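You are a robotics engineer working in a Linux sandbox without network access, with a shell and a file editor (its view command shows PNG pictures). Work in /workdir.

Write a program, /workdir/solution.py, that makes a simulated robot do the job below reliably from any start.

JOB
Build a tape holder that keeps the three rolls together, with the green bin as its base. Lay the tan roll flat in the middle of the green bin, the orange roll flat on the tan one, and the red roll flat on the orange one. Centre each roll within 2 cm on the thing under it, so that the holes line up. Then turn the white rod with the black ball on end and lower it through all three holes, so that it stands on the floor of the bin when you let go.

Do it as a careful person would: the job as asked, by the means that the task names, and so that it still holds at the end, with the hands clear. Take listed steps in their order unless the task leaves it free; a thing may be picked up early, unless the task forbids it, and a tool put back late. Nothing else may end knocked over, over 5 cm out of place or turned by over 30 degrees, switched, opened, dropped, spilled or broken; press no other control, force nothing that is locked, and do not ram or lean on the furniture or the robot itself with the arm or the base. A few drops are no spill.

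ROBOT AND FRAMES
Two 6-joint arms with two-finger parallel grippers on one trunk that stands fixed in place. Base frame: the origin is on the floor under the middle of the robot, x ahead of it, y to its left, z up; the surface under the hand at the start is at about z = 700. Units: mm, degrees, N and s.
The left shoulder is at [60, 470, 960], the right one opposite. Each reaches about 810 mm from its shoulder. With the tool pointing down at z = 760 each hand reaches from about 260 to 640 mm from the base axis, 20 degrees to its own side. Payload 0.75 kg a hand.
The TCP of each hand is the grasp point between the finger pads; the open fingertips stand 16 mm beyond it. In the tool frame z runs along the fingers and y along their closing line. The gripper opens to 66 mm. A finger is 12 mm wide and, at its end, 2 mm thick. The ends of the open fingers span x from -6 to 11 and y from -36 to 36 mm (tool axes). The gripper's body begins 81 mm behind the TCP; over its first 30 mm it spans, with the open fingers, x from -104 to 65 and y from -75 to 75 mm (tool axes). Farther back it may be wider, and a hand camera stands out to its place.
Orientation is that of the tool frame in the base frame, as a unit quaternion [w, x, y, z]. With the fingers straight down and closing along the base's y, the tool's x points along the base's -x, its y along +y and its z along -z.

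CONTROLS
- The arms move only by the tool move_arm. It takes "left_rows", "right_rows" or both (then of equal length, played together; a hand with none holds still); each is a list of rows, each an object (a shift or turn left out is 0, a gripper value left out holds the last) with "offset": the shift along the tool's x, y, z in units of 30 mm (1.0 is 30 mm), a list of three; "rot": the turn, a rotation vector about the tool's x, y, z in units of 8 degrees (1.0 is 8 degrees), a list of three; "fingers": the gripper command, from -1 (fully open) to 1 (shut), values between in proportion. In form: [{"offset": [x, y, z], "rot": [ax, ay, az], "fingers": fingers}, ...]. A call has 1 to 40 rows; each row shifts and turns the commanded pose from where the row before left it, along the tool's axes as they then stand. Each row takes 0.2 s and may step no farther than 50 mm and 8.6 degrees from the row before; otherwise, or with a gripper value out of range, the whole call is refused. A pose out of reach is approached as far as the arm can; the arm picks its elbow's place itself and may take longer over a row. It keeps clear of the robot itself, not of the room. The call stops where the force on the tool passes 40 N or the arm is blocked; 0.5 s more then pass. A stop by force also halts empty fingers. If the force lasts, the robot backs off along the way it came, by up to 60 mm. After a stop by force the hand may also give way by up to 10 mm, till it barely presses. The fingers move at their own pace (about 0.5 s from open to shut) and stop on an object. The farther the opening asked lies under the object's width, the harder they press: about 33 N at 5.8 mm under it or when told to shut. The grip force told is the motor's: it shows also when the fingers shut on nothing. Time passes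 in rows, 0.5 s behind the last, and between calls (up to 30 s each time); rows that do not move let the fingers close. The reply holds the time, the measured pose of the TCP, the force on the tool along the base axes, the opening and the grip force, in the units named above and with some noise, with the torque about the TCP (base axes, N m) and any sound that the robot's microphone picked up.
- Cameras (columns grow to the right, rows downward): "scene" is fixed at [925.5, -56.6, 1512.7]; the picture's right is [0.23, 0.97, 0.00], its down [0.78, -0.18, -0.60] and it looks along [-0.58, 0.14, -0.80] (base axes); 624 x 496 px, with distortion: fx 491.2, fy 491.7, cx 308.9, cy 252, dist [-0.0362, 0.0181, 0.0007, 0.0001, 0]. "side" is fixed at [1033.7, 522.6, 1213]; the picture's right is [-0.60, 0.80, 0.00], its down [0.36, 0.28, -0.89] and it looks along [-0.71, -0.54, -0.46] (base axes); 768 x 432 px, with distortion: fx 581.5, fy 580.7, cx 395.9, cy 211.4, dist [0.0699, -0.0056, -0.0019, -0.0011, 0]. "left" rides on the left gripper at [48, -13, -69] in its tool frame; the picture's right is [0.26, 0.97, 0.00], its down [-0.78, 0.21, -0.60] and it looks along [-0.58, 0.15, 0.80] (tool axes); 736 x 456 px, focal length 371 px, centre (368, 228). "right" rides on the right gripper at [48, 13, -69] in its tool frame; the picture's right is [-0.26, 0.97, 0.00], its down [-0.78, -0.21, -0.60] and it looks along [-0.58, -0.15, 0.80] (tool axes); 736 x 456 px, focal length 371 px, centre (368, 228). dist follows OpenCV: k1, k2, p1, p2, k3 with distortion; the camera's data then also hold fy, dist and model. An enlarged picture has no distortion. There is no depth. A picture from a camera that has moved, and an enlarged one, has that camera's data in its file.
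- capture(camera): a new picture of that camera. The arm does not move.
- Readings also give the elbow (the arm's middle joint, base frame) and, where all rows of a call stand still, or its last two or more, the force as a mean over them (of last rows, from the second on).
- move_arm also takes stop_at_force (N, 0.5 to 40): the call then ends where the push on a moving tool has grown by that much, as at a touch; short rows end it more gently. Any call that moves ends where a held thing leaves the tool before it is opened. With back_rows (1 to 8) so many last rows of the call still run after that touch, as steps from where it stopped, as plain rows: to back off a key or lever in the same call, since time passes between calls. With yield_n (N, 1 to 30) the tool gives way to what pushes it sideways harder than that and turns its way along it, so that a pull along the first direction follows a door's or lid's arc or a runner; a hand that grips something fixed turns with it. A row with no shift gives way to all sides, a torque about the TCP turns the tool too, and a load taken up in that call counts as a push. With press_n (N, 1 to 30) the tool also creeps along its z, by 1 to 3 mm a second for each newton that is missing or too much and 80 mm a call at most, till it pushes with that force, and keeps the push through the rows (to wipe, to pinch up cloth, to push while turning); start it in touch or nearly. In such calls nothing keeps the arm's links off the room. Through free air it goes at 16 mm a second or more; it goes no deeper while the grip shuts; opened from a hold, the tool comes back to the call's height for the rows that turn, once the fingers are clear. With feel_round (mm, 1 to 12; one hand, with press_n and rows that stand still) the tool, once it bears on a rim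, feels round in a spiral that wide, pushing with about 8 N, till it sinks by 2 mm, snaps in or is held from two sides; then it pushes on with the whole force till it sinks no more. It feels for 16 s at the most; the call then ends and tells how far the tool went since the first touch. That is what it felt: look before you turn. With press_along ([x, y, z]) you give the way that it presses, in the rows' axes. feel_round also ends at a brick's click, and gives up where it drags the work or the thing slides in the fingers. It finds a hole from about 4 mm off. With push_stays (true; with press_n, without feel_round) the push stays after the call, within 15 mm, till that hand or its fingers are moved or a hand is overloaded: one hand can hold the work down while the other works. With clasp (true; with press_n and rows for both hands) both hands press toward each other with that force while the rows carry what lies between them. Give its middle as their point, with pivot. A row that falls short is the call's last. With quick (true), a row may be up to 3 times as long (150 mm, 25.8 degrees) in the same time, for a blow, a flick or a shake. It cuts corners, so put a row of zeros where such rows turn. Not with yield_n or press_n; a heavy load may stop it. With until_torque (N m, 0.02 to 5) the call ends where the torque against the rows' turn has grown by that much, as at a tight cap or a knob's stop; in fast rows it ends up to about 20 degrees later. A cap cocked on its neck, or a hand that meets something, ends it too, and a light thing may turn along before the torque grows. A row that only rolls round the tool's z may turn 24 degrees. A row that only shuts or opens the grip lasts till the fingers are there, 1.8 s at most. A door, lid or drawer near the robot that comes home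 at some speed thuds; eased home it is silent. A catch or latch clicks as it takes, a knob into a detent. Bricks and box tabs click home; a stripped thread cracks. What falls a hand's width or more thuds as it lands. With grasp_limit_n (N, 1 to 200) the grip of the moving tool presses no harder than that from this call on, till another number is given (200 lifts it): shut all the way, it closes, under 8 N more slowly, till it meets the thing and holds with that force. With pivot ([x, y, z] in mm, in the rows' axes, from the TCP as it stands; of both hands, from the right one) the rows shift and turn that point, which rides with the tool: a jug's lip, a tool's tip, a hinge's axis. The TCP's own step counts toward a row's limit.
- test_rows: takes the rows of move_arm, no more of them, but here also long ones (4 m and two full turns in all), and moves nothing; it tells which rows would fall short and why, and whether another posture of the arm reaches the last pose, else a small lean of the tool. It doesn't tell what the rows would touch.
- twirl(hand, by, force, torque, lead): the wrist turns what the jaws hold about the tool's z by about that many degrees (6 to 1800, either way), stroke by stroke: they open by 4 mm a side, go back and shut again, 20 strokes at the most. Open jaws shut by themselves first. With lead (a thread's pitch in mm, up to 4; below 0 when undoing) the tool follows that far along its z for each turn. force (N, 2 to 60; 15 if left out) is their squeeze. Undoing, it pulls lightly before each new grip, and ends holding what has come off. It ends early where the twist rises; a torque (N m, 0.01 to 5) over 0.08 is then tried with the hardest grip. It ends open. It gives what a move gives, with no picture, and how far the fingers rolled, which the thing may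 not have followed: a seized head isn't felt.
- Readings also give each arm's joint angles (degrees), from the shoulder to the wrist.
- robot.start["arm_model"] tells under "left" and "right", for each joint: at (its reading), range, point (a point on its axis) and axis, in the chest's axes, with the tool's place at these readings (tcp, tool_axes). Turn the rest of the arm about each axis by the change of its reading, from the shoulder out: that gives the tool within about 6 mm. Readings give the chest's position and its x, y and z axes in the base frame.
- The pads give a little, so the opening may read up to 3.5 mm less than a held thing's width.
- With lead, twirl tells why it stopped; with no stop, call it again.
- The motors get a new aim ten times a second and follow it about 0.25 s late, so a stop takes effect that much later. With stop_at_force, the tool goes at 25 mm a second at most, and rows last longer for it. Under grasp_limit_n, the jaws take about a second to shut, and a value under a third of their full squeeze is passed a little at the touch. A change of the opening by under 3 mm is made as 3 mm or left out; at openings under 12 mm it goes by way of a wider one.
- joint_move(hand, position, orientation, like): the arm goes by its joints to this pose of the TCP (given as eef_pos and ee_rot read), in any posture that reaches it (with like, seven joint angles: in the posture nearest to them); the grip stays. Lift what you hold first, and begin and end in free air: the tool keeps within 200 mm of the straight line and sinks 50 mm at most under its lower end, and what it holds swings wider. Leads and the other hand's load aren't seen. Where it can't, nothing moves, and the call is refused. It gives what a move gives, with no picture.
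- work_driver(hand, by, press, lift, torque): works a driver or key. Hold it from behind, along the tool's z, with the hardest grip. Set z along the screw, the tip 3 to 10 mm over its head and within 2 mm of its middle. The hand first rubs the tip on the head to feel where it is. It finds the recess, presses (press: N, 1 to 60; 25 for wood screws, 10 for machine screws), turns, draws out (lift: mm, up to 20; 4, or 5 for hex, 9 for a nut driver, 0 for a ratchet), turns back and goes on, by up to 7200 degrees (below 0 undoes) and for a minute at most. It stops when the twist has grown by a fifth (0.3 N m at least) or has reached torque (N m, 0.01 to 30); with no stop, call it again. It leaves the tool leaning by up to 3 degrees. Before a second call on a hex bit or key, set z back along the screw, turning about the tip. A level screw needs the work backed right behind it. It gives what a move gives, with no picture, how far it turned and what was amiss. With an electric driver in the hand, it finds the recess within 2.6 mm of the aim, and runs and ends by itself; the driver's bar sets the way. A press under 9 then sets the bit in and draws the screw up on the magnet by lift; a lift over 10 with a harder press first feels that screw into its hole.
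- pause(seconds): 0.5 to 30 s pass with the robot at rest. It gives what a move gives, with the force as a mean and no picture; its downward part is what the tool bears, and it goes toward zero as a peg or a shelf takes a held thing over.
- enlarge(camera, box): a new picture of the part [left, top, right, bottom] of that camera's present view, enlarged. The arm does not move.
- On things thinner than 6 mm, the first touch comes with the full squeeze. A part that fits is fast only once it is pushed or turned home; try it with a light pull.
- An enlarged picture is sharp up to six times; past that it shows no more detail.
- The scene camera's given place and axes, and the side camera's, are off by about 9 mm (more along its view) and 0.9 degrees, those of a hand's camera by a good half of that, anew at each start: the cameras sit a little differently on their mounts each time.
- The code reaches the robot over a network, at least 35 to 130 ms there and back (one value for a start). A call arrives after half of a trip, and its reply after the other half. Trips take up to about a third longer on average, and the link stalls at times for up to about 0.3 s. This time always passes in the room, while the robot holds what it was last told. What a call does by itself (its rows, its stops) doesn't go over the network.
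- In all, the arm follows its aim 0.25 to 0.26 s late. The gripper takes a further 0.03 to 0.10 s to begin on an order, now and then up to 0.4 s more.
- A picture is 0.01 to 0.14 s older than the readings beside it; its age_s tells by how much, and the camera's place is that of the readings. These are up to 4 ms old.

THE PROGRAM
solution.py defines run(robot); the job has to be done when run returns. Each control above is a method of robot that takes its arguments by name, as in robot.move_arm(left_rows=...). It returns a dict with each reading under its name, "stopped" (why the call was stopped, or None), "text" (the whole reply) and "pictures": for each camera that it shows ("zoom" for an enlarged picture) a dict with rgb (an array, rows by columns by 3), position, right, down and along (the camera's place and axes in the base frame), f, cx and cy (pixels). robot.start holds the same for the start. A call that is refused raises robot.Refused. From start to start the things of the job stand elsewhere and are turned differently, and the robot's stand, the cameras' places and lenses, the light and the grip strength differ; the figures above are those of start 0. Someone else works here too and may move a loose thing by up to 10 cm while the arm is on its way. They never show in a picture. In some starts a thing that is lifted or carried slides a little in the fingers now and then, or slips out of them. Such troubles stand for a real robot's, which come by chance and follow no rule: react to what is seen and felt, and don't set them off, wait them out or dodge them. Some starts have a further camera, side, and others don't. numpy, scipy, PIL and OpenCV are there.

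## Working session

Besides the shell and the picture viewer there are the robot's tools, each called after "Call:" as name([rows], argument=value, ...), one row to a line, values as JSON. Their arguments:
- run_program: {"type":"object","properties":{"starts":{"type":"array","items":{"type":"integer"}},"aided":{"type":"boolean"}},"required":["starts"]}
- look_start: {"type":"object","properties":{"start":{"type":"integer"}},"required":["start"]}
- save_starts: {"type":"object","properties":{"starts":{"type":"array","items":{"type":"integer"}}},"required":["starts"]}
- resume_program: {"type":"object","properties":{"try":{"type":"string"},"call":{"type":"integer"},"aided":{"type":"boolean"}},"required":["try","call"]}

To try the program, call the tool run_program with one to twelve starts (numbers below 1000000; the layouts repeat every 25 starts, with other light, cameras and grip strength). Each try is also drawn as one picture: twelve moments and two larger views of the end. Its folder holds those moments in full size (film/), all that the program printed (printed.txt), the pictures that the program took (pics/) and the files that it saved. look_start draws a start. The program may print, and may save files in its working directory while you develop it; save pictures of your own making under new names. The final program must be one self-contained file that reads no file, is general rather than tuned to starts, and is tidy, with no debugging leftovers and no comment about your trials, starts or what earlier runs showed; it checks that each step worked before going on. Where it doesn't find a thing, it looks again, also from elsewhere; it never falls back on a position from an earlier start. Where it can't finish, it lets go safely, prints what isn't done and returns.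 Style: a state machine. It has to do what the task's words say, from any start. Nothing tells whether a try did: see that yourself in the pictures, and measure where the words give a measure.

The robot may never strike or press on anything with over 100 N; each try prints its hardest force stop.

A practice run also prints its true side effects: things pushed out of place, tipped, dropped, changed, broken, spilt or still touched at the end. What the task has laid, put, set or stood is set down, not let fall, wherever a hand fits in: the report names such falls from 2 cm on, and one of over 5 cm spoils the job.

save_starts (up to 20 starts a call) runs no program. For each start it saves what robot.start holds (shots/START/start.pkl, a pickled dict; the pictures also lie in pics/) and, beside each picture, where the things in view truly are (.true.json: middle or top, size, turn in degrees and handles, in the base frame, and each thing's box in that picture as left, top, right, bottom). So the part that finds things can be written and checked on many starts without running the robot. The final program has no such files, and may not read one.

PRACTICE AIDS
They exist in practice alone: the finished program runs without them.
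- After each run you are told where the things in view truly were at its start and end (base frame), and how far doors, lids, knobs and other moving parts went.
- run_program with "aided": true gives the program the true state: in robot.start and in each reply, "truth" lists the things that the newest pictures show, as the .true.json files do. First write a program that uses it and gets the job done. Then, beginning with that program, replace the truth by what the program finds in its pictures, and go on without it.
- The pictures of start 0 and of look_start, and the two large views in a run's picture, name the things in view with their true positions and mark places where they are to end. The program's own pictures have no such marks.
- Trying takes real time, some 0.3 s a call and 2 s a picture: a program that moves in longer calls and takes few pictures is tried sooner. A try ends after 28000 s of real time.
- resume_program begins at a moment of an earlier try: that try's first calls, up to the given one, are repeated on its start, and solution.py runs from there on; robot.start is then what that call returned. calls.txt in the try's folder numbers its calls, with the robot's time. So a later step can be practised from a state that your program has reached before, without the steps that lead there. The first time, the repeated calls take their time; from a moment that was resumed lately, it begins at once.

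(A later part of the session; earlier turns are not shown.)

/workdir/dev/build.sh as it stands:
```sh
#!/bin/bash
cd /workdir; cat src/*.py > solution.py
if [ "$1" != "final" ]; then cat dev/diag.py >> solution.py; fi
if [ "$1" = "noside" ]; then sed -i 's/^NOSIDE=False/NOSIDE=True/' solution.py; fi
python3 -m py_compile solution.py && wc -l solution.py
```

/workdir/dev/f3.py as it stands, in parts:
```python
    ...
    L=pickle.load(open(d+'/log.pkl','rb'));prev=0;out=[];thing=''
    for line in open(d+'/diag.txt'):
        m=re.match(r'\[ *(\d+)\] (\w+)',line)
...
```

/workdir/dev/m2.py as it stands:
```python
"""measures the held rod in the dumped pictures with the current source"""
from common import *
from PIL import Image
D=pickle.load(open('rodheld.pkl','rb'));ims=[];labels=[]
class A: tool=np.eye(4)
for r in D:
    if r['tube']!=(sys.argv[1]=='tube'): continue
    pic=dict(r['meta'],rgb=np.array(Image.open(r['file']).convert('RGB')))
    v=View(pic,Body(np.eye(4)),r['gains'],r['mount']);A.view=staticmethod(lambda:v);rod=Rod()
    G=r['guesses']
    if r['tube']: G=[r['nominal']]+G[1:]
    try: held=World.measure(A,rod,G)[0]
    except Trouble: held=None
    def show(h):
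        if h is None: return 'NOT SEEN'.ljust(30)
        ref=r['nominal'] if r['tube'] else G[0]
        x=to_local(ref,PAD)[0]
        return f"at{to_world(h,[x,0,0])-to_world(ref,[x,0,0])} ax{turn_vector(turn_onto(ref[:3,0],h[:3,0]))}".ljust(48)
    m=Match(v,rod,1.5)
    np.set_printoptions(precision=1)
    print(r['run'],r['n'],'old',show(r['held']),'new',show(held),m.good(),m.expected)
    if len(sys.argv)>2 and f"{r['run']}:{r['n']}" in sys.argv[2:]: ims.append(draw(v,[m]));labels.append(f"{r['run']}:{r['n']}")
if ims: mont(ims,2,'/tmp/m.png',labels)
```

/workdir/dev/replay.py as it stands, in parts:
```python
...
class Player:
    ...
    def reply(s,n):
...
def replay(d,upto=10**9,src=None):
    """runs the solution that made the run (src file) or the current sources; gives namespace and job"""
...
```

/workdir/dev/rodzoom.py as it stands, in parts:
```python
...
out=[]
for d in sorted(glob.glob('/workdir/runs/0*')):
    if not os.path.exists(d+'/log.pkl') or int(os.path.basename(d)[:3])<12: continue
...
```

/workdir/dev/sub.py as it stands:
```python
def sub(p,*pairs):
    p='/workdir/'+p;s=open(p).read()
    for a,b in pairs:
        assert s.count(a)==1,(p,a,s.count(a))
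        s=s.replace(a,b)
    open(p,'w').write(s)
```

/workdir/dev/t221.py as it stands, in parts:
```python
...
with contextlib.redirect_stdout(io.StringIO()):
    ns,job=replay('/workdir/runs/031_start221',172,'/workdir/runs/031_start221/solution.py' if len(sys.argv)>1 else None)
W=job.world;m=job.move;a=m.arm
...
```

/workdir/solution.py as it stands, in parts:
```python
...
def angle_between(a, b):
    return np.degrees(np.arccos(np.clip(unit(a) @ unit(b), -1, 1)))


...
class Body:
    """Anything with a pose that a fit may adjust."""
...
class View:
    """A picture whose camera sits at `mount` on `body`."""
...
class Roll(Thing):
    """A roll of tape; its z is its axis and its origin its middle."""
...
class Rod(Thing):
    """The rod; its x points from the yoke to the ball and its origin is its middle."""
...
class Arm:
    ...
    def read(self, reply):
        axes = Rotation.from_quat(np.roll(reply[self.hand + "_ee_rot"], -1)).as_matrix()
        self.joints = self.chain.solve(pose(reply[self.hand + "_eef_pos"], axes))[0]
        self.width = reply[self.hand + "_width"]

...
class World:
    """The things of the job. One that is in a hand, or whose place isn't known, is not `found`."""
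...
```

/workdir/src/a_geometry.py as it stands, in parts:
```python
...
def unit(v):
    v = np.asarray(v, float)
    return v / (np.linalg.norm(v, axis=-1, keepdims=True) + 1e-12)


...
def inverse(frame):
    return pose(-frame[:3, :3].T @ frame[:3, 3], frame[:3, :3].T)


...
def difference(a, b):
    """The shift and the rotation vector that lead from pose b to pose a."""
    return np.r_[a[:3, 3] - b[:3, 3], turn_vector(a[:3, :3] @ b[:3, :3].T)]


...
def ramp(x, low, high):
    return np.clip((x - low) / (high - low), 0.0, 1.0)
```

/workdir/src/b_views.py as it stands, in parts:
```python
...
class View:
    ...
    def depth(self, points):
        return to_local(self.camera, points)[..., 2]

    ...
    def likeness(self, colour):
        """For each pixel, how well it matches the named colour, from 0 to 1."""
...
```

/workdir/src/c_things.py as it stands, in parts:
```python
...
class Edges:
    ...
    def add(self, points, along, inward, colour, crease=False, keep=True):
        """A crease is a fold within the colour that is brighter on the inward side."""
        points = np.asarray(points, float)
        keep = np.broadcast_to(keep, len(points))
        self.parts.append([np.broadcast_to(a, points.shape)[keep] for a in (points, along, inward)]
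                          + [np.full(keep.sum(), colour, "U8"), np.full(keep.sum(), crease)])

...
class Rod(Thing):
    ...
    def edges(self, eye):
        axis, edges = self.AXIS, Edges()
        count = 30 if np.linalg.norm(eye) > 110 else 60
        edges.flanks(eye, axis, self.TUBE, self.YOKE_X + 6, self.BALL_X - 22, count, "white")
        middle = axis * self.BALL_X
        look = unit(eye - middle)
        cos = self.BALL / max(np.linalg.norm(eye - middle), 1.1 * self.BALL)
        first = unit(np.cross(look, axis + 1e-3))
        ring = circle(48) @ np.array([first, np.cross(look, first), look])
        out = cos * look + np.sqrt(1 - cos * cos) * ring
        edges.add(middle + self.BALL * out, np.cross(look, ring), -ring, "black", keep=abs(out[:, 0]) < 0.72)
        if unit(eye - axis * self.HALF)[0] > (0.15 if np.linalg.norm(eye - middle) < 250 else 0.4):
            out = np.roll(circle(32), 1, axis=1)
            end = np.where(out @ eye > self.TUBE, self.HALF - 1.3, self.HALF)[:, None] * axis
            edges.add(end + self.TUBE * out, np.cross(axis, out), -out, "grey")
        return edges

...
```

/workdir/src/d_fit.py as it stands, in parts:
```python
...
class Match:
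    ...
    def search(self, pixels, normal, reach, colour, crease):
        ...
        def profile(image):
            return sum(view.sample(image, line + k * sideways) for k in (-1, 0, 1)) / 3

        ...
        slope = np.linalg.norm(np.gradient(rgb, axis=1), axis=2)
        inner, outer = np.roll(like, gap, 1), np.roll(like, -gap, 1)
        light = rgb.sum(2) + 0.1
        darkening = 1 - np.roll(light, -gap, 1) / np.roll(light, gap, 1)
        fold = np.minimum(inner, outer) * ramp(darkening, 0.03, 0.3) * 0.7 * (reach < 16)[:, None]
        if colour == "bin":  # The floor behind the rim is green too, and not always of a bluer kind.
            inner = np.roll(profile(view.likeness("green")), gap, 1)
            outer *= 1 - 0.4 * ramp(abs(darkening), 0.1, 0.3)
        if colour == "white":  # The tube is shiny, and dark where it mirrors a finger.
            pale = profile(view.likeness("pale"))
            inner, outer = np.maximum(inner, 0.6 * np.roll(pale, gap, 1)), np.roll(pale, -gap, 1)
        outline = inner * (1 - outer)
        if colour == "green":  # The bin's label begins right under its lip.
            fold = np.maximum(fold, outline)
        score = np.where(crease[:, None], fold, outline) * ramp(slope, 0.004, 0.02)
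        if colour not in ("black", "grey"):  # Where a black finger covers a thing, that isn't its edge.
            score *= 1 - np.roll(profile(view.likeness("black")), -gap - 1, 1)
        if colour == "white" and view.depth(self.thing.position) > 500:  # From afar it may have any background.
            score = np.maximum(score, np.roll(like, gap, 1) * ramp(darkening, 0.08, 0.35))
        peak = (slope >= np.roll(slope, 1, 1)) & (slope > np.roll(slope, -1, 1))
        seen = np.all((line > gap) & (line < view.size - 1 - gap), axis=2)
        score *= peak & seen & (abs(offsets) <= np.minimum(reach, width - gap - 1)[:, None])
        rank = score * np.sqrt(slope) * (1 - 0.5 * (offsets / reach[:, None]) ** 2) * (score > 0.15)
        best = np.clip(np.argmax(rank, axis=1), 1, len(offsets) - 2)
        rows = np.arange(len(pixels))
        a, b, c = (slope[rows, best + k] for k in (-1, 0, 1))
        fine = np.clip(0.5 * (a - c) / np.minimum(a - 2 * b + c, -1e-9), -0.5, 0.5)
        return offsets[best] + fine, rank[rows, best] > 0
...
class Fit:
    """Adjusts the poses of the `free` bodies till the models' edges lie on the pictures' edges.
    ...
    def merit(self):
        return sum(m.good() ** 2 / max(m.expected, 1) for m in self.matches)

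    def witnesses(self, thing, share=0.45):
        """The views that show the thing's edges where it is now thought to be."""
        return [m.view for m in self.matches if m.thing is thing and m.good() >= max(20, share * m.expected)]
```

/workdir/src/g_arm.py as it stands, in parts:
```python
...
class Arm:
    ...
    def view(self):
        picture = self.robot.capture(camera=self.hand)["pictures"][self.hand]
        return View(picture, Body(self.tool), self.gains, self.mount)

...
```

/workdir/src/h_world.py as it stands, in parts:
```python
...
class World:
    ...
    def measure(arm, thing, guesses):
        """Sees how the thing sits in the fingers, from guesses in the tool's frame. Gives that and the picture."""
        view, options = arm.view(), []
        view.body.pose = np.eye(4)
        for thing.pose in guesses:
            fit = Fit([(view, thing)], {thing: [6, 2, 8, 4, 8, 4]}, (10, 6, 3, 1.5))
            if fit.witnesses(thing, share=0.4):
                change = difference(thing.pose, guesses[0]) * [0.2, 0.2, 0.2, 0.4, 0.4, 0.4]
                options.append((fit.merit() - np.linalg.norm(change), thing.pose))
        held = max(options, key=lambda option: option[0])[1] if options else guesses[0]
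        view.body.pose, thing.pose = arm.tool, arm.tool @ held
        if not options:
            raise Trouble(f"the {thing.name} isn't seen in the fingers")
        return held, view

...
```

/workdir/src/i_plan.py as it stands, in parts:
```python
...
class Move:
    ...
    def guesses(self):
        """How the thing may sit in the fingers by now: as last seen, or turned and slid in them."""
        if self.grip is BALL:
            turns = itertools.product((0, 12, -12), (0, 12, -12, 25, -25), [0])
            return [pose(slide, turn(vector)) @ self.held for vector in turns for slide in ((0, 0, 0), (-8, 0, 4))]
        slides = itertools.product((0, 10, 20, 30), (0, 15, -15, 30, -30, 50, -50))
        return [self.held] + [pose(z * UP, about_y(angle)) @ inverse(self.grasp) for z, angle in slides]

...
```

View /tmp/m.png

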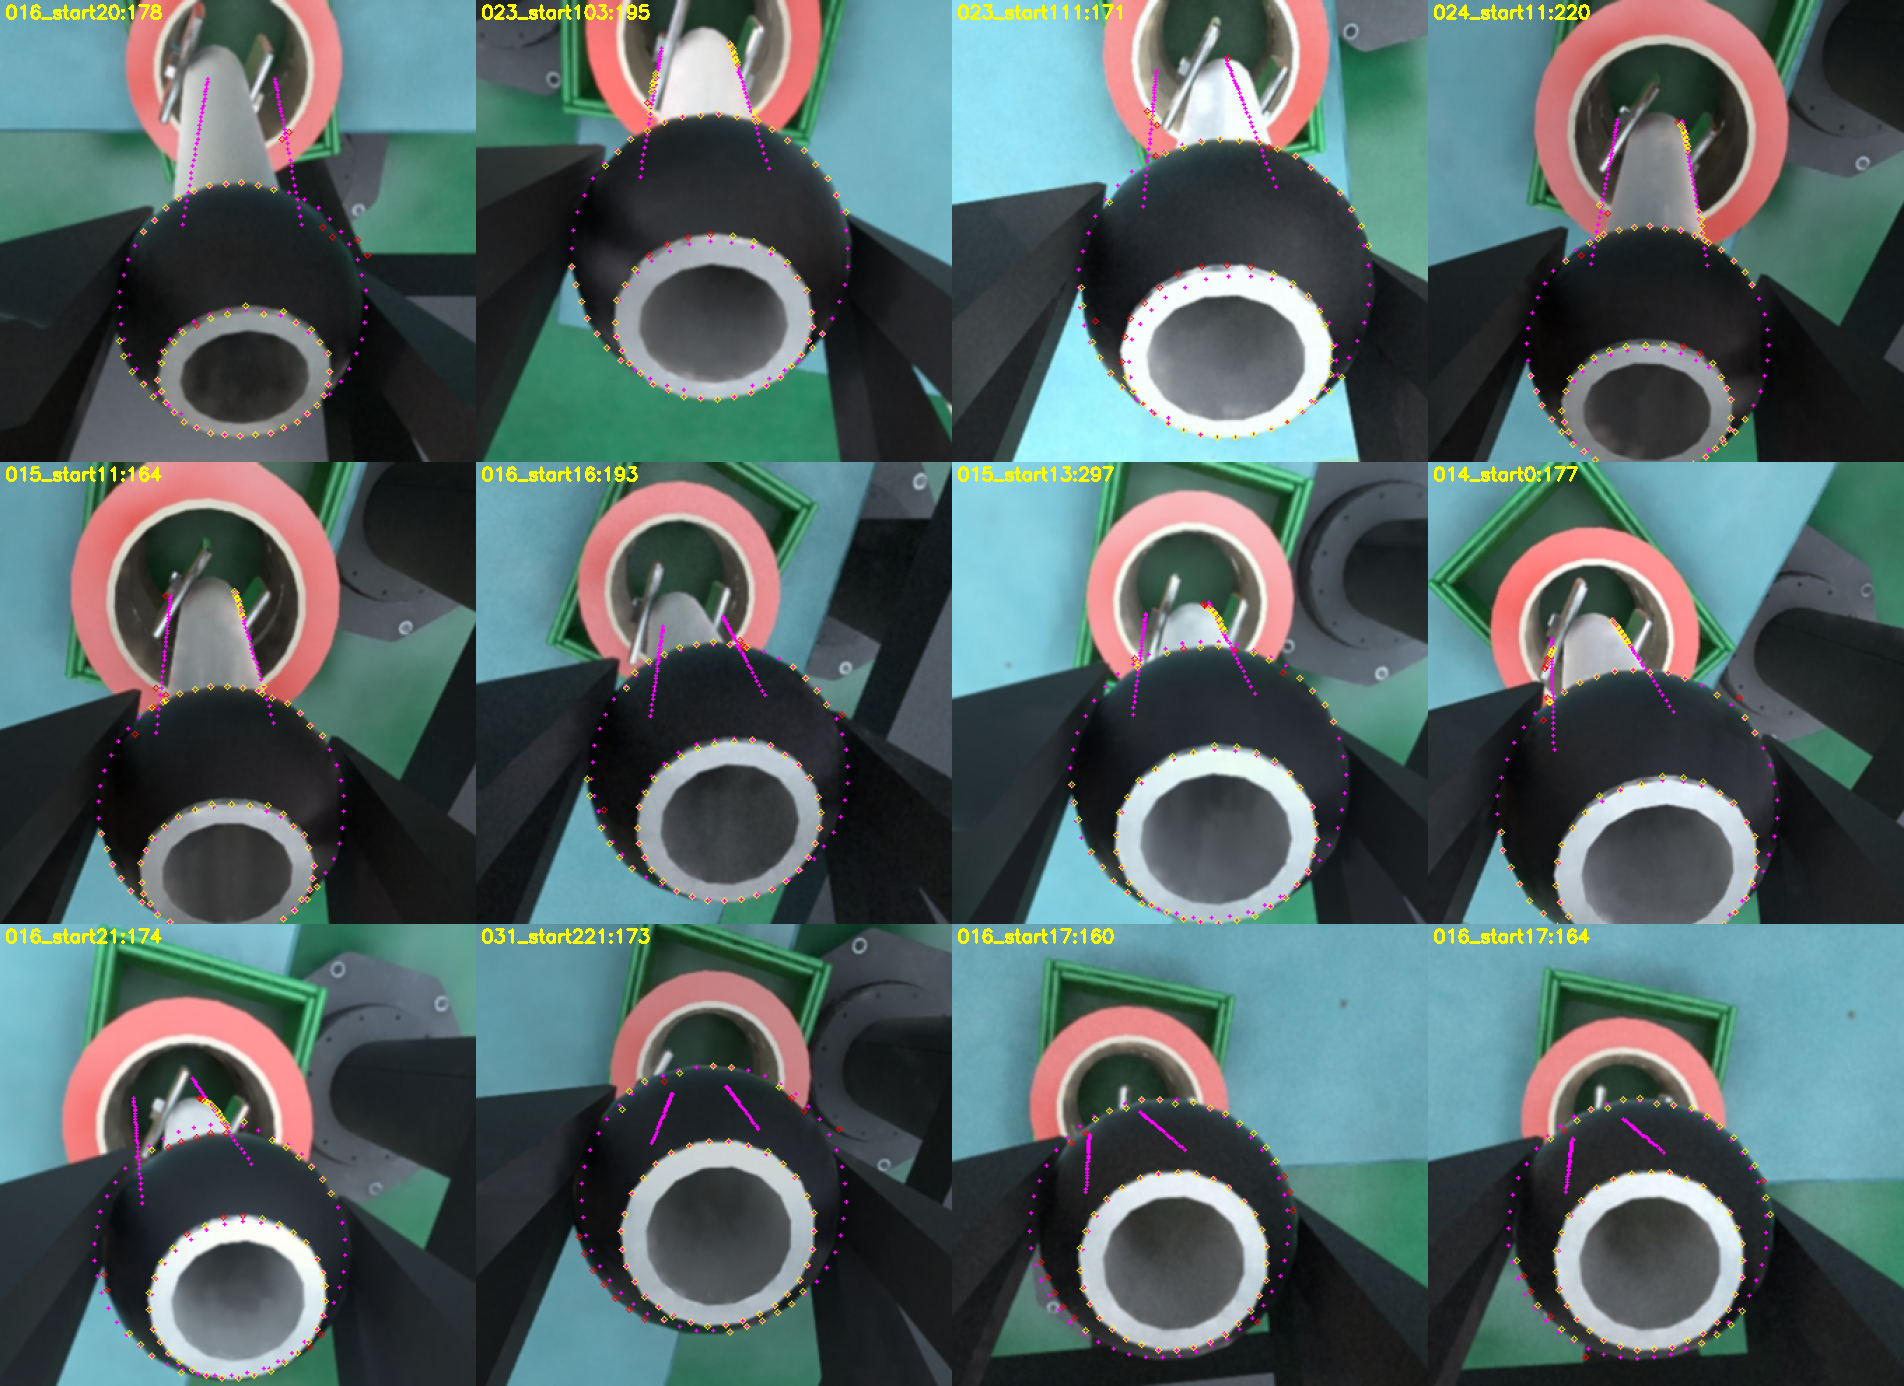

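```bash
cd /workdir/dev && python3 - <<'EOF'
from sub import sub
sub('src/h_world.py',
("""        view.body.pose = np.eye(4)
        for thing.pose in guesses:
            fit = Fit([(view, thing)], {thing: [6, 2, 8, 4, 8, 4]}, (10, 6, 3, 1.5))
            if fit.witnesses(thing, share=0.4):
                change = difference(thing.pose, guesses[0]) * [0.2, 0.2, 0.2, 0.4, 0.4, 0.4]
                options.append((fit.merit() - np.linalg.norm(change), thing.pose))
""","""        for thing.pose in guesses:
            view.body.pose = np.eye(4)  # The fit moves the tool, so that the thing turns about the fingers.
            fit = Fit([(view, thing)], {view.body: [6, 2, 8, 6, 8, 6]}, (10, 6, 3, 1.5))
            if fit.witnesses(thing, share=0.4):
                held = inverse(view.body.pose) @ thing.pose
                change = difference(held, guesses[0]) * [0.2, 0.2, 0.2, 0.4, 0.4, 0.4]
                options.append((fit.merit() - np.linalg.norm(change), held))
"""))
EOF
python3 rh2.py
python3 - <<'EOF'
from sub import sub
sub('src/d_fit.py',
("""        if colour == "white" and view.depth(self.thing.position) > 500:  # From afar it may have any background.
            score = np.maximum(score, np.roll(like, gap, 1) * ramp(darkening, 0.08, 0.35))
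""",""),
("""        if colour == "white":  # The tube is shiny, and dark where it mirrors a finger.
            pale = profile(view.likeness("pale"))
            inner, outer = np.maximum(inner, 0.6 * np.roll(pale, gap, 1)), np.roll(pale, -gap, 1)
""","""        if colour == "white":  # The tube is shiny, and dark where it mirrors a finger. Its background may be grey.
            pale = profile(view.likeness("pale"))
            outer = np.roll(pale, -gap, 1) * (1 - inner * ramp(darkening, 0.08, 0.35))
            inner = np.maximum(inner, 0.6 * np.roll(pale, gap, 1))
"""),
("""        if colour not in ("black", "grey"):  # Where a black finger covers a thing, that isn't its edge.
""","""        from_afar = colour == "white" and view.depth(self.thing.position) > 500
        if colour not in ("black", "grey") and not from_afar:  # Where a finger covers a thing, that isn't its edge.
"""))
EOF
python3 rh2.py
```

```text
023_start103 195 hang 1 [-2.8  1.9] [-0.03 -0.19  0.47] 73 111
023_start103 191 hang 1 [-2.6  1.7] [ 0.02 -0.18  0.37] 80 113
023_start111 171 hang 3 [-6.2  4.4] [-0.15 -0.11  0.76] 55 98
015_start10 195 hang 7 [-3.2  0.7] [-0.05 -0.15  0.56] 67 110
015_start11 164 hang 7 [-1.8  1. ] [-0.5   0.    0.81] 64 83
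016_start16 193 hang 11 [-1.9  1.7] [-0.24 -0.24  0.76] 68 98
014_start0 177 hang 15 [-2.   2.2] [-0.21 -0.14  0.51] 70 107
016_start21 174 hang 17 [-2.1  2.3] [ 0.22 -0.5   0.33] 77 101
023_start100 296 hang 20 [ 0.7 -2.7] [-0.19  0.48  0.05] 47 61
023_start101 201 hang 24 [0.1 2.8] [ 0.13 -0.72 -0.22] 52 58
025_start2 274 hang 35 [9.7 0.5] [-1.28 -0.26 -2.61] 60 72
-9 8 21 mean [-0.93  0.63] rms [1.85 1.19] max [6.16 4.4 ]
8 18 10 mean [-0.71  0.67] rms [1.1  1.15] max [2.07 2.32]
18 30 21 mean [0.06 0.29] rms [0.56 1.06] max [1.29 2.76]
30 60 12 mean [0.76 0.04] rms [2.84 0.66] max [9.71 1.14]
023_start103 191 hang 1 [-2.4  1.6] [ 0.01 -0.18  0.36] 93 112
015_start10 195 hang 7 [-3.5  0.5] [ 0.15 -0.08  0.43] 92 111
016_start16 193 hang 11 [-2.   1.9] [-0.26 -0.25  0.8 ] 79 99
015_start13 301 hang 12 [-1.6  1.3] [-0.02 -0.2   0.39] 76 102
016_start21 174 hang 17 [-2.3  2.5] [ 0.06 -0.47  0.47] 79 101
023_start100 296 hang 20 [ 0.7 -2.7] [-0.19  0.48  0.05] 47 61
025_start2 274 hang 35 [9.7 0.5] [-1.28 -0.26 -2.61] 60 72
-9 8 21 mean [-0.37  0.2 ] rms [1.03 0.47] max [3.52 1.62]
8 18 10 mean [-0.74  0.66] rms [1.19 1.16] max [2.32 2.51]
18 30 21 mean [0.13 0.09] rms [0.52 0.86] max [1.29 2.69]
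30 60 12 mean [0.76 0.04] rms [2.84 0.66] max [9.71 1.14]
```

View /tmp/m.png

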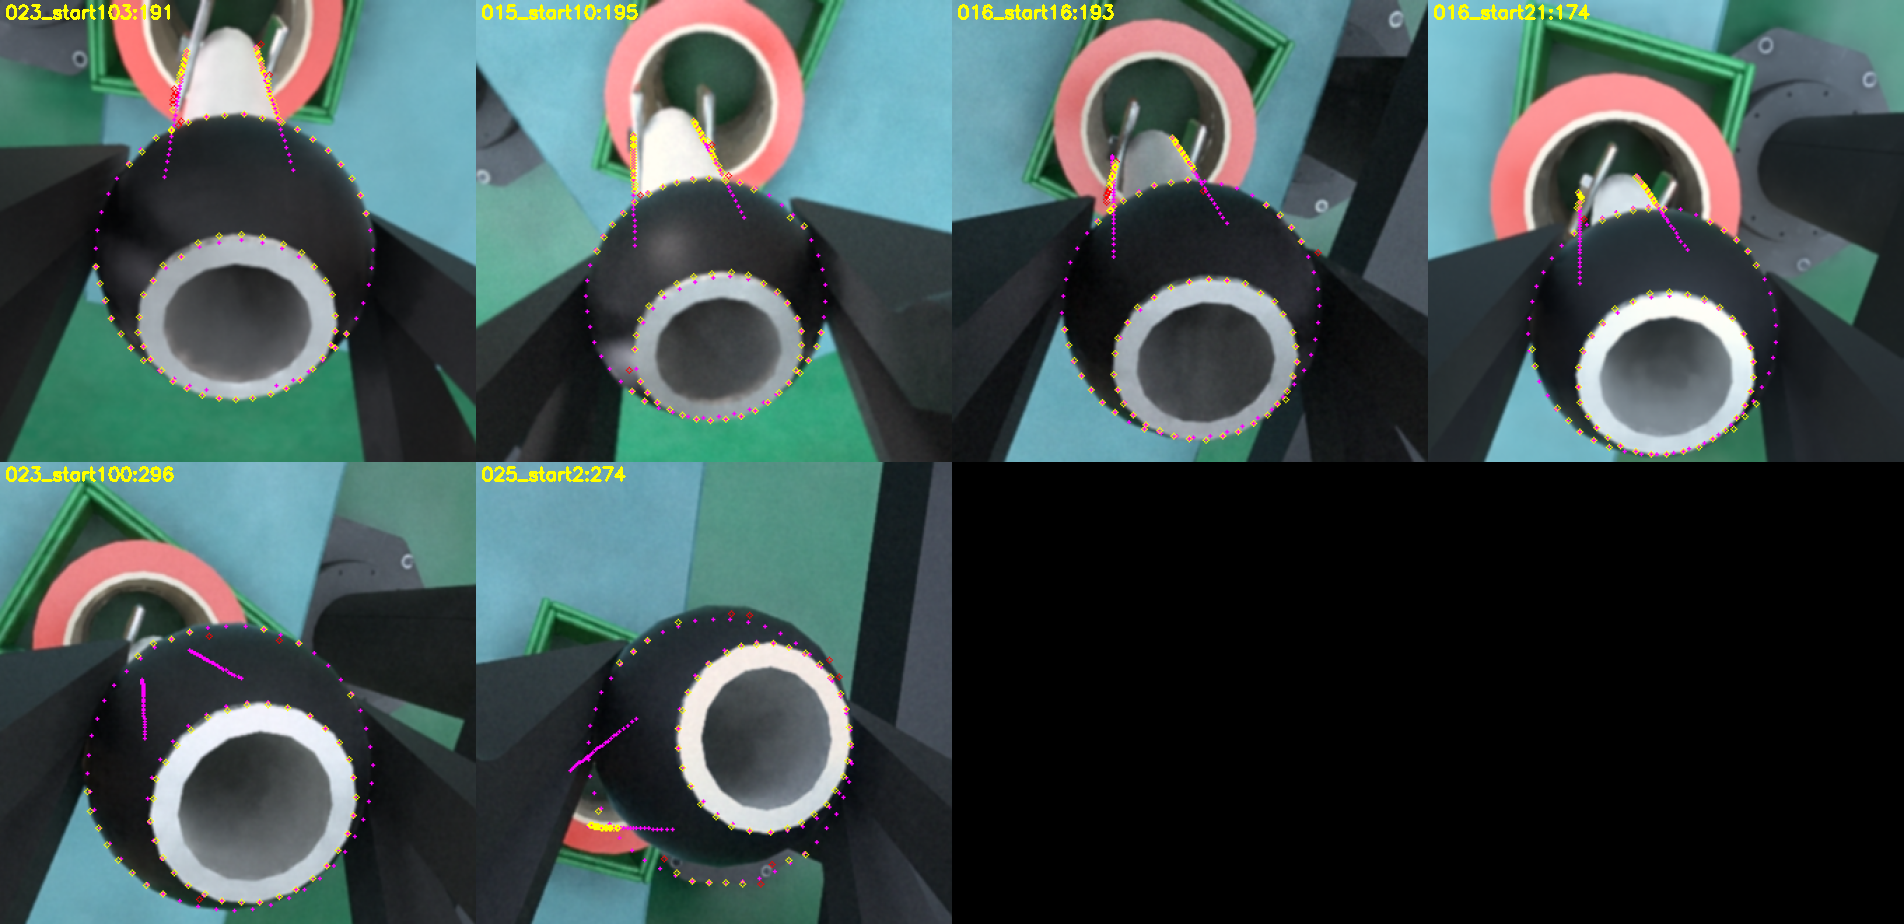

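```bash
cd /workdir/dev && cp ../src/c_things.py /tmp/c_things.bak && for k in 0.0 0.7 1.0 1.5; do cp /tmp/c_things.bak ../src/c_things.py; python3 - <<EOF
from sub import sub
sub('src/c_things.py',
("""        count = 30 if np.linalg.norm(eye) > 110 else 60
""","""        count = round((30 if np.linalg.norm(eye) > 110 else 60) * min($k * np.hypot(*unit(eye)[1:]), 1))
"""))
EOF
echo k=$k; python3 rh2.py; done
```

```text
k=0.0
016_start20 178 hang -1 [-2.   1.8] [-0.31 -0.15  0.53] 50 57
016_start20 182 hang -0 [-2.4  0.8] [ 0.07 -0.01  0.14] 46 54
023_start111 171 hang 3 [-1.   2.9] [-0.08 -0.31  0.45] 56 66
016_start18 155 hang 3 [0.1 2.6] [-0.27 -0.32  0.33] 47 61
025_start11 264 hang 3 [-1.5  2.1] [-0.49 -0.25  1.  ] 54 62
025_start11 260 hang 3 [-2.2  0.4] [-0.45 -0.13  1.05] 52 62
024_start11 216 hang 5 [-1.4  2. ] [-0.57 -0.26  0.99] 54 61
016_start19 525 hang 6 [-0.2  2.5] [-0.52 -0.13  0.59] 48 59
016_start19 529 hang 6 [0.4 3.3] [-0.79 -0.46  0.86] 42 57
015_start11 160 hang 7 [-1.2  2.4] [-0.57 -0.29  0.99] 50 55
015_start11 164 hang 7 [-2.2  2.2] [-0.46 -0.16  0.86] 53 58
015_start6 161 hang 14 [-0.4 -3.6] [ 0.21  0.62 -0.04] 47 61
014_start0 177 hang 15 [-1.3  2.6] [-0.27 -0.24  0.5 ] 52 65
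025_start2 274 hang 35 [-0.2 -2.6] [-0.46  0.84  1.  ] 49 61
-9 8 21 mean [-0.8   1.16] rms [1.21 1.75] max [2.38 3.29]
8 18 10 mean [-0.93  0.19] rms [1.16 1.5 ] max [1.89 3.61]
18 30 21 mean [0.06 0.4 ] rms [0.72 0.71] max [1.66 1.84]
30 60 12 mean [ 0.05 -0.14] rms [0.39 1.  ] max [0.75 2.56]
k=0.7
025_start11 260 hang 3 [-2.5  1. ] [-0.44 -0.24  1.1 ] 59 74
015_start10 195 hang 7 [-3.3  0.5] [ 0.04 -0.12  0.5 ] 61 74
015_start11 164 hang 7 [-2.3  1.2] [-0.46 -0.05  0.83] 57 66
016_start16 193 hang 11 [-1.9  1.8] [-0.32 -0.19  0.85] 56 72
016_start21 174 hang 17 [-2.   2.2] [ 0.08 -0.45  0.41] 57 70
031_start214 233 hang 22 [-3.5 -0.3] [ 1.5  -0.27 -0.54] 45 75
025_start2 274 hang 35 [-0.2 -2.6] [-0.46  0.84  1.  ] 49 61
-9 8 21 mean [-0.74  0.35] rms [1.22 0.54] max [3.32 1.24]
8 18 10 mean [-0.7   0.67] rms [1.03 1.04] max [2.   2.21]
18 30 21 mean [-0.12  0.43] rms [0.98 0.71] max [3.49 1.84]
30 60 12 mean [ 0.04 -0.14] rms [0.39 1.01] max [0.69 2.56]
k=1.0
023_start103 191 hang 1 [-2.2  1.4] [-0.04 -0.14  0.4 ] 67 78
015_start10 195 hang 7 [-3.4  0.5] [ 0.04 -0.12  0.5 ] 63 77
015_start11 164 hang 7 [-2.3  1.3] [-0.46 -0.07  0.83] 59 71
016_start16 193 hang 11 [-1.8  1.6] [-0.29 -0.19  0.78] 58 74
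016_start21 174 hang 17 [-2.   2.2] [ 0.1  -0.46  0.4 ] 59 71
023_start100 296 hang 20 [ 0.7 -2.7] [-0.19  0.48  0.05] 47 61
025_start2 274 hang 35 [-0.2 -2.6] [-0.46  0.84  1.  ] 49 61
-9 8 21 mean [-0.48  0.28] rms [1.12 0.52] max [3.39 1.44]
8 18 10 mean [-0.78  0.56] rms [1.09 0.98] max [2.03 2.25]
18 30 21 mean [0.19 0.05] rms [0.6  0.78] max [1.29 2.69]
30 60 12 mean [ 0.01 -0.13] rms [0.38 1.02] max [0.72 2.56]
k=1.5
015_start10 195 hang 7 [-3.3  0.5] [ 0.17 -0.1   0.39] 67 83
016_start16 193 hang 11 [-1.8  1.7] [-0.28 -0.2   0.78] 59 79
016_start21 174 hang 17 [-2.2  2.4] [ 0.01 -0.44  0.49] 61 75
023_start100 296 hang 20 [ 0.7 -2.7] [-0.19  0.48  0.05] 47 61
025_start2 274 hang 35 [-0.2 -2.6] [-0.46  0.84  1.  ] 49 61
-9 8 21 mean [-0.35  0.17] rms [0.85 0.34] max [3.28 0.85]
8 18 10 mean [-0.69  0.61] rms [1.09 1.07] max [2.19 2.39]
18 30 21 mean [0.15 0.12] rms [0.6  0.84] max [1.29 2.69]
30 60 12 mean [-0.02 -0.01] rms [0.38 1.03] max [0.72 2.56]
```

```bash
cd /workdir/dev && python3 t221b.py | grep -v "   " ; python3 t221c.py | grep -v "   "; python3 rz2.py | tail -1; for f in f1 f2 f3 m1 p1 v1 v2 v3 v4 w1 z1 z2 z3 z4 r1 r7 cases; do echo "== $f: $(head -3 $f.py | tr '\n' ' ' | cut -c1-200)"; done; ls ../shots | wc -l
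```

```text
hang 7.244702993970823 axis [-12.42  17.48  53.14]
233 hang 9.971173935944117 axis [-2.88  4.82 57.02] foot [ 13.09 -18.72  60.81]
237 hang 10.08846825708684 axis [-1.62  5.93 56.97] foot [  7.06 -21.68  40.5 ]
hang 7.244702993970823 axis [-12.42  17.48  53.14]
233 hang 7.404745545489923 axis [-6.39  7.57 56.44] foot [ 23.05 -26.53  65.11]
237 hang 8.39041652964675 axis [-4.06  7.87 56.61] foot [ 13.31 -26.58  43.99]
78 mean err 2.9480322122045686 bad 52 witness 116.75 121.0
== f1: from common import * class R: pass rows=[] 
== f2: from replay import * d='/workdir/runs/'+sys.argv[1];L=pickle.load(open(d+'/log.pkl','rb'));T={} for n in range(0,int(sys.argv[3])+1): 
== f3: from replay import * import re for d in sorted(glob.glob('/workdir/runs/01[69]_*')+glob.glob('/workdir/runs/020_*')): 
== m1: """dumps the hand pictures of the held rod""" from replay import * import io,contextlib 
== p1: """p1.py RUN call ... : plans with the current planner in a recorded state""" from replay import * import io,contextlib 
== v1: """v1.py RUN call [call...] : overlay of the last fit made after each call""" from replay import * import io,contextlib 
== v2: """v2.py RUN a b name: every fit that involves the thing between calls a and b""" from replay import * import io,contextlib 
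== v3: from replay import * P=Player('/workdir/runs/020_start11');W=World(P);g=W.views['scene'].gains;print(g) v=View(P.reply(132)['pictures']['zoom'],Body(np.eye(4)),g) 
== v4: """merit of the tan roll along the bin, in the pictures of the inspect after the orange roll's release""" from replay import * import io,contextlib 
== w1: from replay import * import io,contextlib d='/workdir/runs/020_start2' 
== z1: """collect zooms that show the bin, with the truth and a camera fitted to the truth at the start""" from replay import * def collect(d): 
== z2: """basin test of a thing's fit in recorded zooms""" from common import * from PIL import Image 
== z3: from common import * from PIL import Image os.chdir('/workdir');ims=[];want=[(a.split(':')[0],int(a.split(':')[1])) for a in sys.argv[1:]] 
== z4: from common import * from PIL import Image os.chdir('/workdir');seen=set() 
== r1: from replay import * ns,job=replay('runs/011_start1',149) m=job.move;a=m.arm;W=job.world 
== r7: from replay import * import io,contextlib d='/workdir/runs/'+sys.argv[1];a,b=int(sys.argv[2]),int(sys.argv[3]) 
== cases: from replay import * import re _P={} 
33
```

```bash
cd /workdir/dev && cat > s1.py <<'EOF'
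"""first survey of recorded runs with the current source"""
from replay import *
import io,contextlib
seen=set()
for d in sorted(glob.glob('/workdir/runs/0*'),reverse=True):
    s=d.split('start')[1]
    if s in seen or not os.path.exists(d+'/log.pkl') or not os.path.exists(d+'/diag.txt') or int(os.path.basename(d)[:3])<20: continue
    line=open(d+'/diag.txt').readline()
    if 'survey' not in line or 'gauge[0. 0.]' in line: continue
    seen.add(s)
    if len(seen)%2!=int(sys.argv[1]): continue
    b=io.StringIO()
    with contextlib.redirect_stdout(b): replay(d,int(line[1:4]))
    new=b.getvalue().split('\n')[0]
    print(os.path.basename(d),'| old',line[line.find(' rod'):line.find(' holder')],'| new',new[new.find(' rod'):] if ' rod' in new else new,flush=True)
EOF
(timeout 550 python3 s1.py 0 > /tmp/s0.txt 2>&1 &) ; timeout 550 python3 s1.py 1 > /tmp/s1.txt 2>&1; sleep 5; cat /tmp/s0.txt /tmp/s1.txt
```

```text
031_start221 | old  rod[ 1.  -0.5  0. ] | new  rod[ 1.  -0.5  0. ] holder 1
031_start214 | old  rod[-2.9  4.1  0. ] | new  rod[-2.9  4.1  0. ] holder 1
025_start11 | old  rod[-0.7  1.1  0. ] | new  rod[-0.7  1.1  0. ] holder 1
023_start110 | old  rod[-3.5 -0.4  0. ] | new  rod[-3.5 -0.4  0. ] holder 1
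023_start108 | old  rod[ 0.1 -0.1 -0. ] | new  rod[ 0.1 -0.1  0. ] holder 1
023_start106 | old  rod[-1.3  1.   0. ] | new  rod[-1.3  0.9  0. ] holder 1
023_start104 | old  rod[0.3 0.1 0. ] | new  rod[0.3 0.2 0. ] holder 1
023_start102 | old  rod[ 1.7 -2.2  0. ] | new  rod[ 1.7 -2.2  0. ] holder 1
023_start100 | old  rod[ 3. -2.  0.] | new  rod[ 3.  -2.1  0. ] holder 1
022_start22 | old  rod MISSING | new  rod[ 1.  -2.8  0. ] holder 1
022_start15 | old  rod[ 2.  -0.9 -0. ] | new  rod[ 2.1 -1.  -0. ] holder 1
022_start10 | old  rod[-0.4 -0.8 -0. ] | new  rod[-0.4 -0.8 -0. ] holder 1
021_start18 | old  rod[ 0.7 -1.2  0. ] | new  rod[ 0.7 -1.2  0. ] holder 1
021_start16 | old  rod[-0.4 -0.5 -0. ] | new  rod[-0.4 -0.5 -0. ] holder 1
020_start9 | old  rod[ 0.5 -0.7  0. ] | new  rod[ 0.6 -0.8  0. ] holder 1
020_start6 | old  rod[-3.2 -0.5  0. ] | new  rod[-1.6  0.4  0. ] holder 1
020_start13 | old  rod[-1.6  1.6  0. ] | new  rod[-1.9  1.6  0. ] holder 1
031_start222 | old  rod[-0.4  0.1 -0. ] | new  rod[-0.4  0.1 -0. ] holder 1
031_start219 | old  rod[-0.6  1.9  0. ] | new  rod[-0.6  1.9  0. ] holder 1
025_start2 | old  rod[-1.3  1.4  0. ] | new  rod[-1.3  1.5  0. ] holder 1
023_start111 | old  rod[ 2.  -2.6 -0. ] | new  rod[ 2.  -2.6 -0. ] holder 1
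023_start109 | old  rod[ 0.2 -1.   0. ] | new  rod[ 0.2 -0.9  0. ] holder 1
023_start107 | old  rod[-0.   0.8 -0. ] | new  rod[-0.   0.8 -0. ] holder 1
023_start105 | old  rod[0.2 0.1 0. ] | new  rod[0.2 0.1 0. ] holder 1
023_start103 | old  rod[ 1.5 -1.4 -0. ] | new  rod[ 1.5 -1.4 -0. ] holder 1
023_start101 | old  rod[ 0.5 -0.7 -0. ] | new  rod[ 0.5 -0.8 -0. ] holder 1
022_start8 | old  rod[-0.1 -0.4  0. ] | new  rod[-0.1 -0.4  0. ] holder 1
022_start19 | old  rod[-0.1 -0.8 -0. ] | new  rod[-0.1 -0.8 -0. ] holder 1
022_start12 | old  rod[ 0.1 -1.   0. ] | new  rod[ 0.1 -1.   0. ] holder 1
021_start35 | old  rod[-1.5 -0.3 -0. ] | new  rod[-1.5 -0.3 -0. ] holder 1
021_start17 | old  rod[-3.5  2.4  0. ] | new  rod[-3.5  2.4  0. ] holder 1
021_start14 | old  rod[-1.6  0.8  0. ] | new  rod[-1.6  0.8  0. ] holder 1
020_start7 | old  rod[-2.2  1.6 -0. ] | new  rod[-2.1  2.1  0. ] holder 1
020_start5 | old  rod[-1.5  0.   0. ] | new  rod[-1.5 -0.1  0. ] holder 1
020_start0 | old  rod[-2.1  1.5  0. ] | new  rod[-2.4  1.   0. ] holder 1
```

```bash
cd /workdir/dev && timeout 500 python3 m2.py tube | cut -c1-170 | tail -30
```

```text
(no output)
```

```bash
cd /workdir/dev && cat > m3.py <<'EOF'
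"""old and new in-hand fits on recorded runs"""
from replay import *
import io,contextlib,common
for run in sys.argv[1:]:
    d='/workdir/runs/'+run;ns={};exec(compile(open(d+'/solution.py').read(),'sol','exec'),ns)
    old=ns['World'].measure;rows=[]
    def measure(arm,thing,guesses):
        P=arm.robot._r;n=P.n+1;held=None
        try:
            held,view=old(arm,thing,guesses);return held,view
        finally:
            if n<len(P.log):
                v=View(P.reply(n)['pictures'][arm.hand],Body(np.eye(4)),arm.gains,arm.mount)
                class A: tool=np.eye(4);view=staticmethod(lambda:v)
                t=Rod() if thing.name=='rod' else Roll(thing.colour,2*thing.rest)
                try: new=World.measure(A,t,guesses)[0]
                except Trouble: new=None
                rows.append((n,thing.name,held,new,t))
    ns['World'].measure=staticmethod(measure)
    with contextlib.redirect_stdout(io.StringIO()):
        try: ns['run'](Player(d))
        except Stop: pass
    out=[]
    for n,name,a,b,t in rows:
        if a is None or b is None: out.append(f'{n}{name[:3]}:{"old-none" if a is None else ""}{"NEW-NONE" if b is None else ""}')
        else: out.append(f'{n}{name[:3]}:{np.linalg.norm(a[:3,3]-b[:3,3]):.1f}/{angle_between(a[:3,:3]@t.AXIS,b[:3,:3]@t.AXIS):.1f}')
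    print(run,' '.join(out),flush=True)
EOF
(timeout 570 python3 m3.py 031_start214 025_start11 023_start105 > /tmp/s0.txt 2>&1 &) ; timeout 570 python3 m3.py 031_start219 025_start2 023_start100 > /tmp/s1.txt 2>&1; sleep 8; cat /tmp/s0.txt /tmp/s1.txt
```

```text
031_start214 36tan:0.2/0.5 42tan:old-noneNEW-NONE 44tan:old-noneNEW-NONE 46tan:old-noneNEW-NONE 48tan:old-noneNEW-NONE 50tan:old-noneNEW-NONE 52tan:old-noneNEW-NONE 83ora:0.3/0.8 93ora:0.9/1.0 97ora:0.9/1.5 101ora:0.2/0.2 105ora:0.7/0.9 130red:0.1/0.4 136red:0.1/0.2 140red:0.1/0.2 145red:0.3/0.7 149red:0.2/0.5 174rod:0.2/0.2 183rod:2.0/0.6 187rod:0.5/0.1 191rod:0.7/0.4 195rod:5.5/6.0 228rod:9.4/5.1 233rod:0.8/0.4 237rod:2.4/1.2 241rod:0.7/0.4 246rod:0.1/0.0 250rod:1.4/0.9 255rod:0.6/0.4
025_start11 33tan:0.3/0.2 62tan:0.2/0.2 68tan:0.1/0.2 72tan:0.2/0.2 76tan:0.3/0.4 111tan:0.1/0.1 115tan:0.0/0.0 119tan:0.0/0.0 123tan:0.0/0.0 127tan:0.0/0.0 156ora:0.4/0.2 162ora:0.5/0.4 166ora:0.2/0.4 170ora:0.2/0.2 174ora:0.4/0.5 204red:1.1/1.2 212red:3.0/2.4 216red:2.0/1.8 220red:2.0/1.6 224red:3.4/2.5 253rod:0.1/0.1 260rod:0.3/0.1 264rod:0.2/0.2 268rod:0.5/0.3 272rod:0.6/0.4 277rod:1.0/0.6
031_start219 33tan:1.6/1.3 39tan:1.4/1.5 43tan:2.2/2.0 47tan:3.1/3.0 51tan:0.5/0.7 86ora:0.5/0.4 92ora:0.9/0.7 96ora:0.0/0.0 100ora:0.6/0.4 104ora:0.3/0.2 136red:0.1/0.1 142red:0.2/0.1 146red:0.3/0.4 150red:0.0/0.0 175rod:0.2/0.1 182rod:3.3/0.1 186rod:1.2/0.1 190rod:2.8/0.1 195rod:0.7/0.3 227rod:0.3/0.2 234rod:1.0/0.6 239rod:1.1/0.6 244rod:6.3/3.7 248rod:2.8/1.7 253rod:1.8/1.1
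025_start2 39tan:0.2/0.3 71tan:0.1/0.1 79tan:0.1/0.1 83tan:0.3/0.2 87tan:0.2/0.3 91tan:0.0/0.0 118tan:0.4/0.3 128tan:0.5/0.4 132tan:0.5/0.4 136tan:0.2/0.0 140tan:0.1/0.1 170ora:0.9/0.5 178ora:0.4/0.4 182ora:0.8/0.7 186ora:0.2/0.2 190ora:0.1/0.0 216red:0.2/0.2 222red:0.2/0.2 226red:0.0/0.0 230red:0.0/0.0 234red:0.1/0.1 265rod:8.0/4.7 270rod:3.3/2.0 274rod:5.5/3.1 278rod:10.6/5.8 282rod:6.8/3.8 286rod:3.3/1.9 290rod:1.1/0.7 295rod:0.7/0.4
023_start100 65tan:0.1/0.1 73tan:0.0/0.0 77tan:0.1/0.0 81tan:0.0/0.0 85tan:0.9/0.7 119ora:1.3/1.3 160ora:1.6/1.8 166ora:1.0/1.0 170ora:0.0/0.1 174ora:0.1/0.1 178ora:0.7/0.7 218red:0.2/0.6 224red:0.1/0.3 228red:0.0/0.0 232red:0.1/0.2 236red:0.2/0.6 287rod:6.6/3.8 292rod:7.4/4.4 296rod:3.1/1.9 300rod:1.1/0.7 304rod:1.3/0.8 308rod:2.8/1.7 313rod:2.0/1.3
```

```bash
cd /workdir/dev && sed -i 's/{view.body: \[6, 2, 8, 6, 8, 6\]}/{view.body: [6, 2, 8, 4, 8, 4]}/' ../src/h_world.py && grep -n "6, 2, 8" ../src/h_world.py && python3 rh2.py && (timeout 400 python3 m3.py 025_start11 > /tmp/s0.txt 2>&1 &) ; timeout 400 python3 m3.py 031_start219 > /tmp/s1.txt 2>&1; sleep 10; cat /tmp/s0.txt /tmp/s1.txt; sed -n 1,12p /workdir/runs/031_start219/diag.txt | cut -c1-250
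```

```text
299:            fit = Fit([(view, thing)], {view.body: [6, 2, 8, 4, 8, 4]}, (10, 6, 3, 1.5))
015_start10 195 hang 7 [-3.3  0.5] [ 0.17 -0.11  0.39] 67 83
015_start13 297 hang 12 [-2.6  0.9] [-0.03 -0.15  0.55] 57 80
016_start21 174 hang 17 [-2.3  2.5] [ 0.13 -0.51  0.42] 62 77
023_start100 296 hang 20 [-0.3  3. ] [-0.29 -0.41  0.36] 53 64
031_start214 233 hang 22 [ 0.4 -2. ] [-0.46  0.61  0.34] 45 73
025_start2 274 hang 35 [-0.2 -3.8] [-0.49  1.07  1.01] 52 63
015_start7 167 hang 43 [0.1 2.3] [ 0.   -0.46 -0.06] 64 67
-9 8 21 mean [-0.35  0.18] rms [0.86 0.35] max [3.28 0.85]
8 18 10 mean [-0.63  0.41] rms [1.17 0.93] max [2.59 2.55]
18 30 21 mean [0.01 0.45] rms [0.57 1.04] max [1.39 3.  ]
30 60 12 mean [0.14 0.32] rms [0.38 1.62] max [0.7  3.83]
025_start11 33tan:0.2/0.1 62tan:0.2/0.2 68tan:0.1/0.2 72tan:0.2/0.2 76tan:0.3/0.4 111tan:0.1/0.1 115tan:0.0/0.0 119tan:0.0/0.0 123tan:0.0/0.0 127tan:0.1/0.1 156ora:0.2/0.1 162ora:0.8/0.6 166ora:0.2/0.3 170ora:0.3/0.4 174ora:0.6/0.5 204red:0.5/1.0 212red:1.5/1.4 216red:0.9/1.0 220red:1.2/1.0 224red:3.0/2.1 253rod:0.1/0.1 260rod:0.3/0.1 264rod:0.3/0.3 268rod:3.8/2.6 272rod:0.2/0.1 277rod:0.6/0.4
031_start219 33tan:1.6/1.5 39tan:2.0/1.8 43tan:2.0/1.8 47tan:1.1/1.1 51tan:0.1/0.4 86ora:0.2/0.2 92ora:1.3/1.0 96ora:0.2/0.1 100ora:0.0/0.0 104ora:0.2/0.2 136red:0.5/0.2 142red:0.4/0.3 146red:0.5/0.6 150red:0.0/0.0 175rod:0.2/0.1 182rod:3.3/0.1 186rod:1.2/0.1 190rod:2.9/0.1 195rod:0.7/0.3 227rod:0.3/0.2 234rod:0.4/0.3 239rod:1.0/0.6 244rod:0.4/0.3 248rod:3.3/2.0 253rod:1.9/1.1
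[ 16] survey  ->PLAN     gauge[2.4 3.9] green[0. 0. 0.] tan[-2.1  0.2  0. ] orange[ 1.8 -0.   0. ] red[2.9 2.  0. ] rod[-0.6  1.9  0. ] holder 1
[ 16] plan    ->APPROACH tan roll left  pick[ 434. -144.   -0.   10.] opening 44
[ 22] approach->GRASP    w43.9 tool[350.4 154.4 780.5] off[-1.5  1.  -1.2  3.8  1.1 -4. ] rem[-0.1 -0.6  0.2] true[398.0, 150.0, 724.0] tilt0 est-true[-2.1  0.2  0. ] tilt0.0
      probe w17.5 phase-2.6
      probe w19.2 phase-11.9
      probe w15.8 phase4.1
[ 31] grasp   ->LIFT     w15.8 tool[351.4 141.6 737.2] true[397.0, 151.0, 724.0] tilt0 est-true[-1.1 -0.8  0. ] tilt0.0 phase4.1
[ 33] lift    ->CARRY    w15.8 tool[350.  143.4 767.4] true[395.0, 153.0, 754.0] tilt0 est-true[-3.1 -0.3 -1.2] tilt1.3 held[ -1.9 -42.9  14.5] ax[ 10.1  -1.2 -56.4]
[ 38] carry   ->ALIGN    w15.8 tool[324.1 -36.4 838.5] true[371.0, -50.0, 829.0] tilt9 est-true[ 20.9 202.7 -76.2] tilt1.3 at[ 569. -139.    3.   18.] held[ -1.9 -42.9  14.5] ax[ 10.1  -1.2 -56.4]
[ 45] align   ->LOWER    w15.8 tool[325.  -38.4 817.4] true[367.0, -51.0, 806.0] tilt8 est-true[ 0.4  0.1 -0.3] tilt8.0 inbin[ 0.  0. 76.] ph-4.0 held[ -1.5 -43.8  13.2] ax[  9.7   0.7 -56.5]
[ 53] lower   ->RELEASE  w15.8 tool[323.6 -33.7 743.4] true[366.0, -46.0, 730.0] tilt0 est-true[-0.5  0.4  0.2] tilt0.2 inbin[0.1 1.  0. ] ph-4.0 held[ -1.  -43.6  13.1] ax[  9.1  -0.1 -56.6]
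[ 58] release ->SURVEY   w26.9 tool[325.4 -27.3 799.5] true[366.0, -46.0, 730.0] tilt0 est-true[-0.5  0.4  0.3] tilt0.0 inbin[0.1 1.  0. ] ph-4.0
```

```bash
cd /workdir && sed -i 's/{view.body: \[6, 2, 8, 4, 8, 4\]}/{view.body: [6, 2, 8, 5, 8, 5]}/' src/h_world.py && awk 'length>120{print FILENAME": "FNR}' src/*.py; dev/build.sh; cat dev/brief.sh
```

```text
2079 solution.py
#!/bin/bash
# brief view: plans, troubles, surveys' holder count, sounds
for r in "$@"; do echo "== $r"; grep -E '^\[ *[0-9]+\] plan|^Trouble|^The|^Not|CRASH|SOUND|stopped' /workdir/runs/$r/diag.txt | sed -E 's/ +/ /g; s/\[ /[/g; s/\.([] ])/\1/g; s/plan ->APPROACH//; s/stopped: time.*stopped in/stopped in/; s/ opening [0-9]+//' | cut -c1-130 | uniq -c | sed 's/^ *1 //' ; done
```

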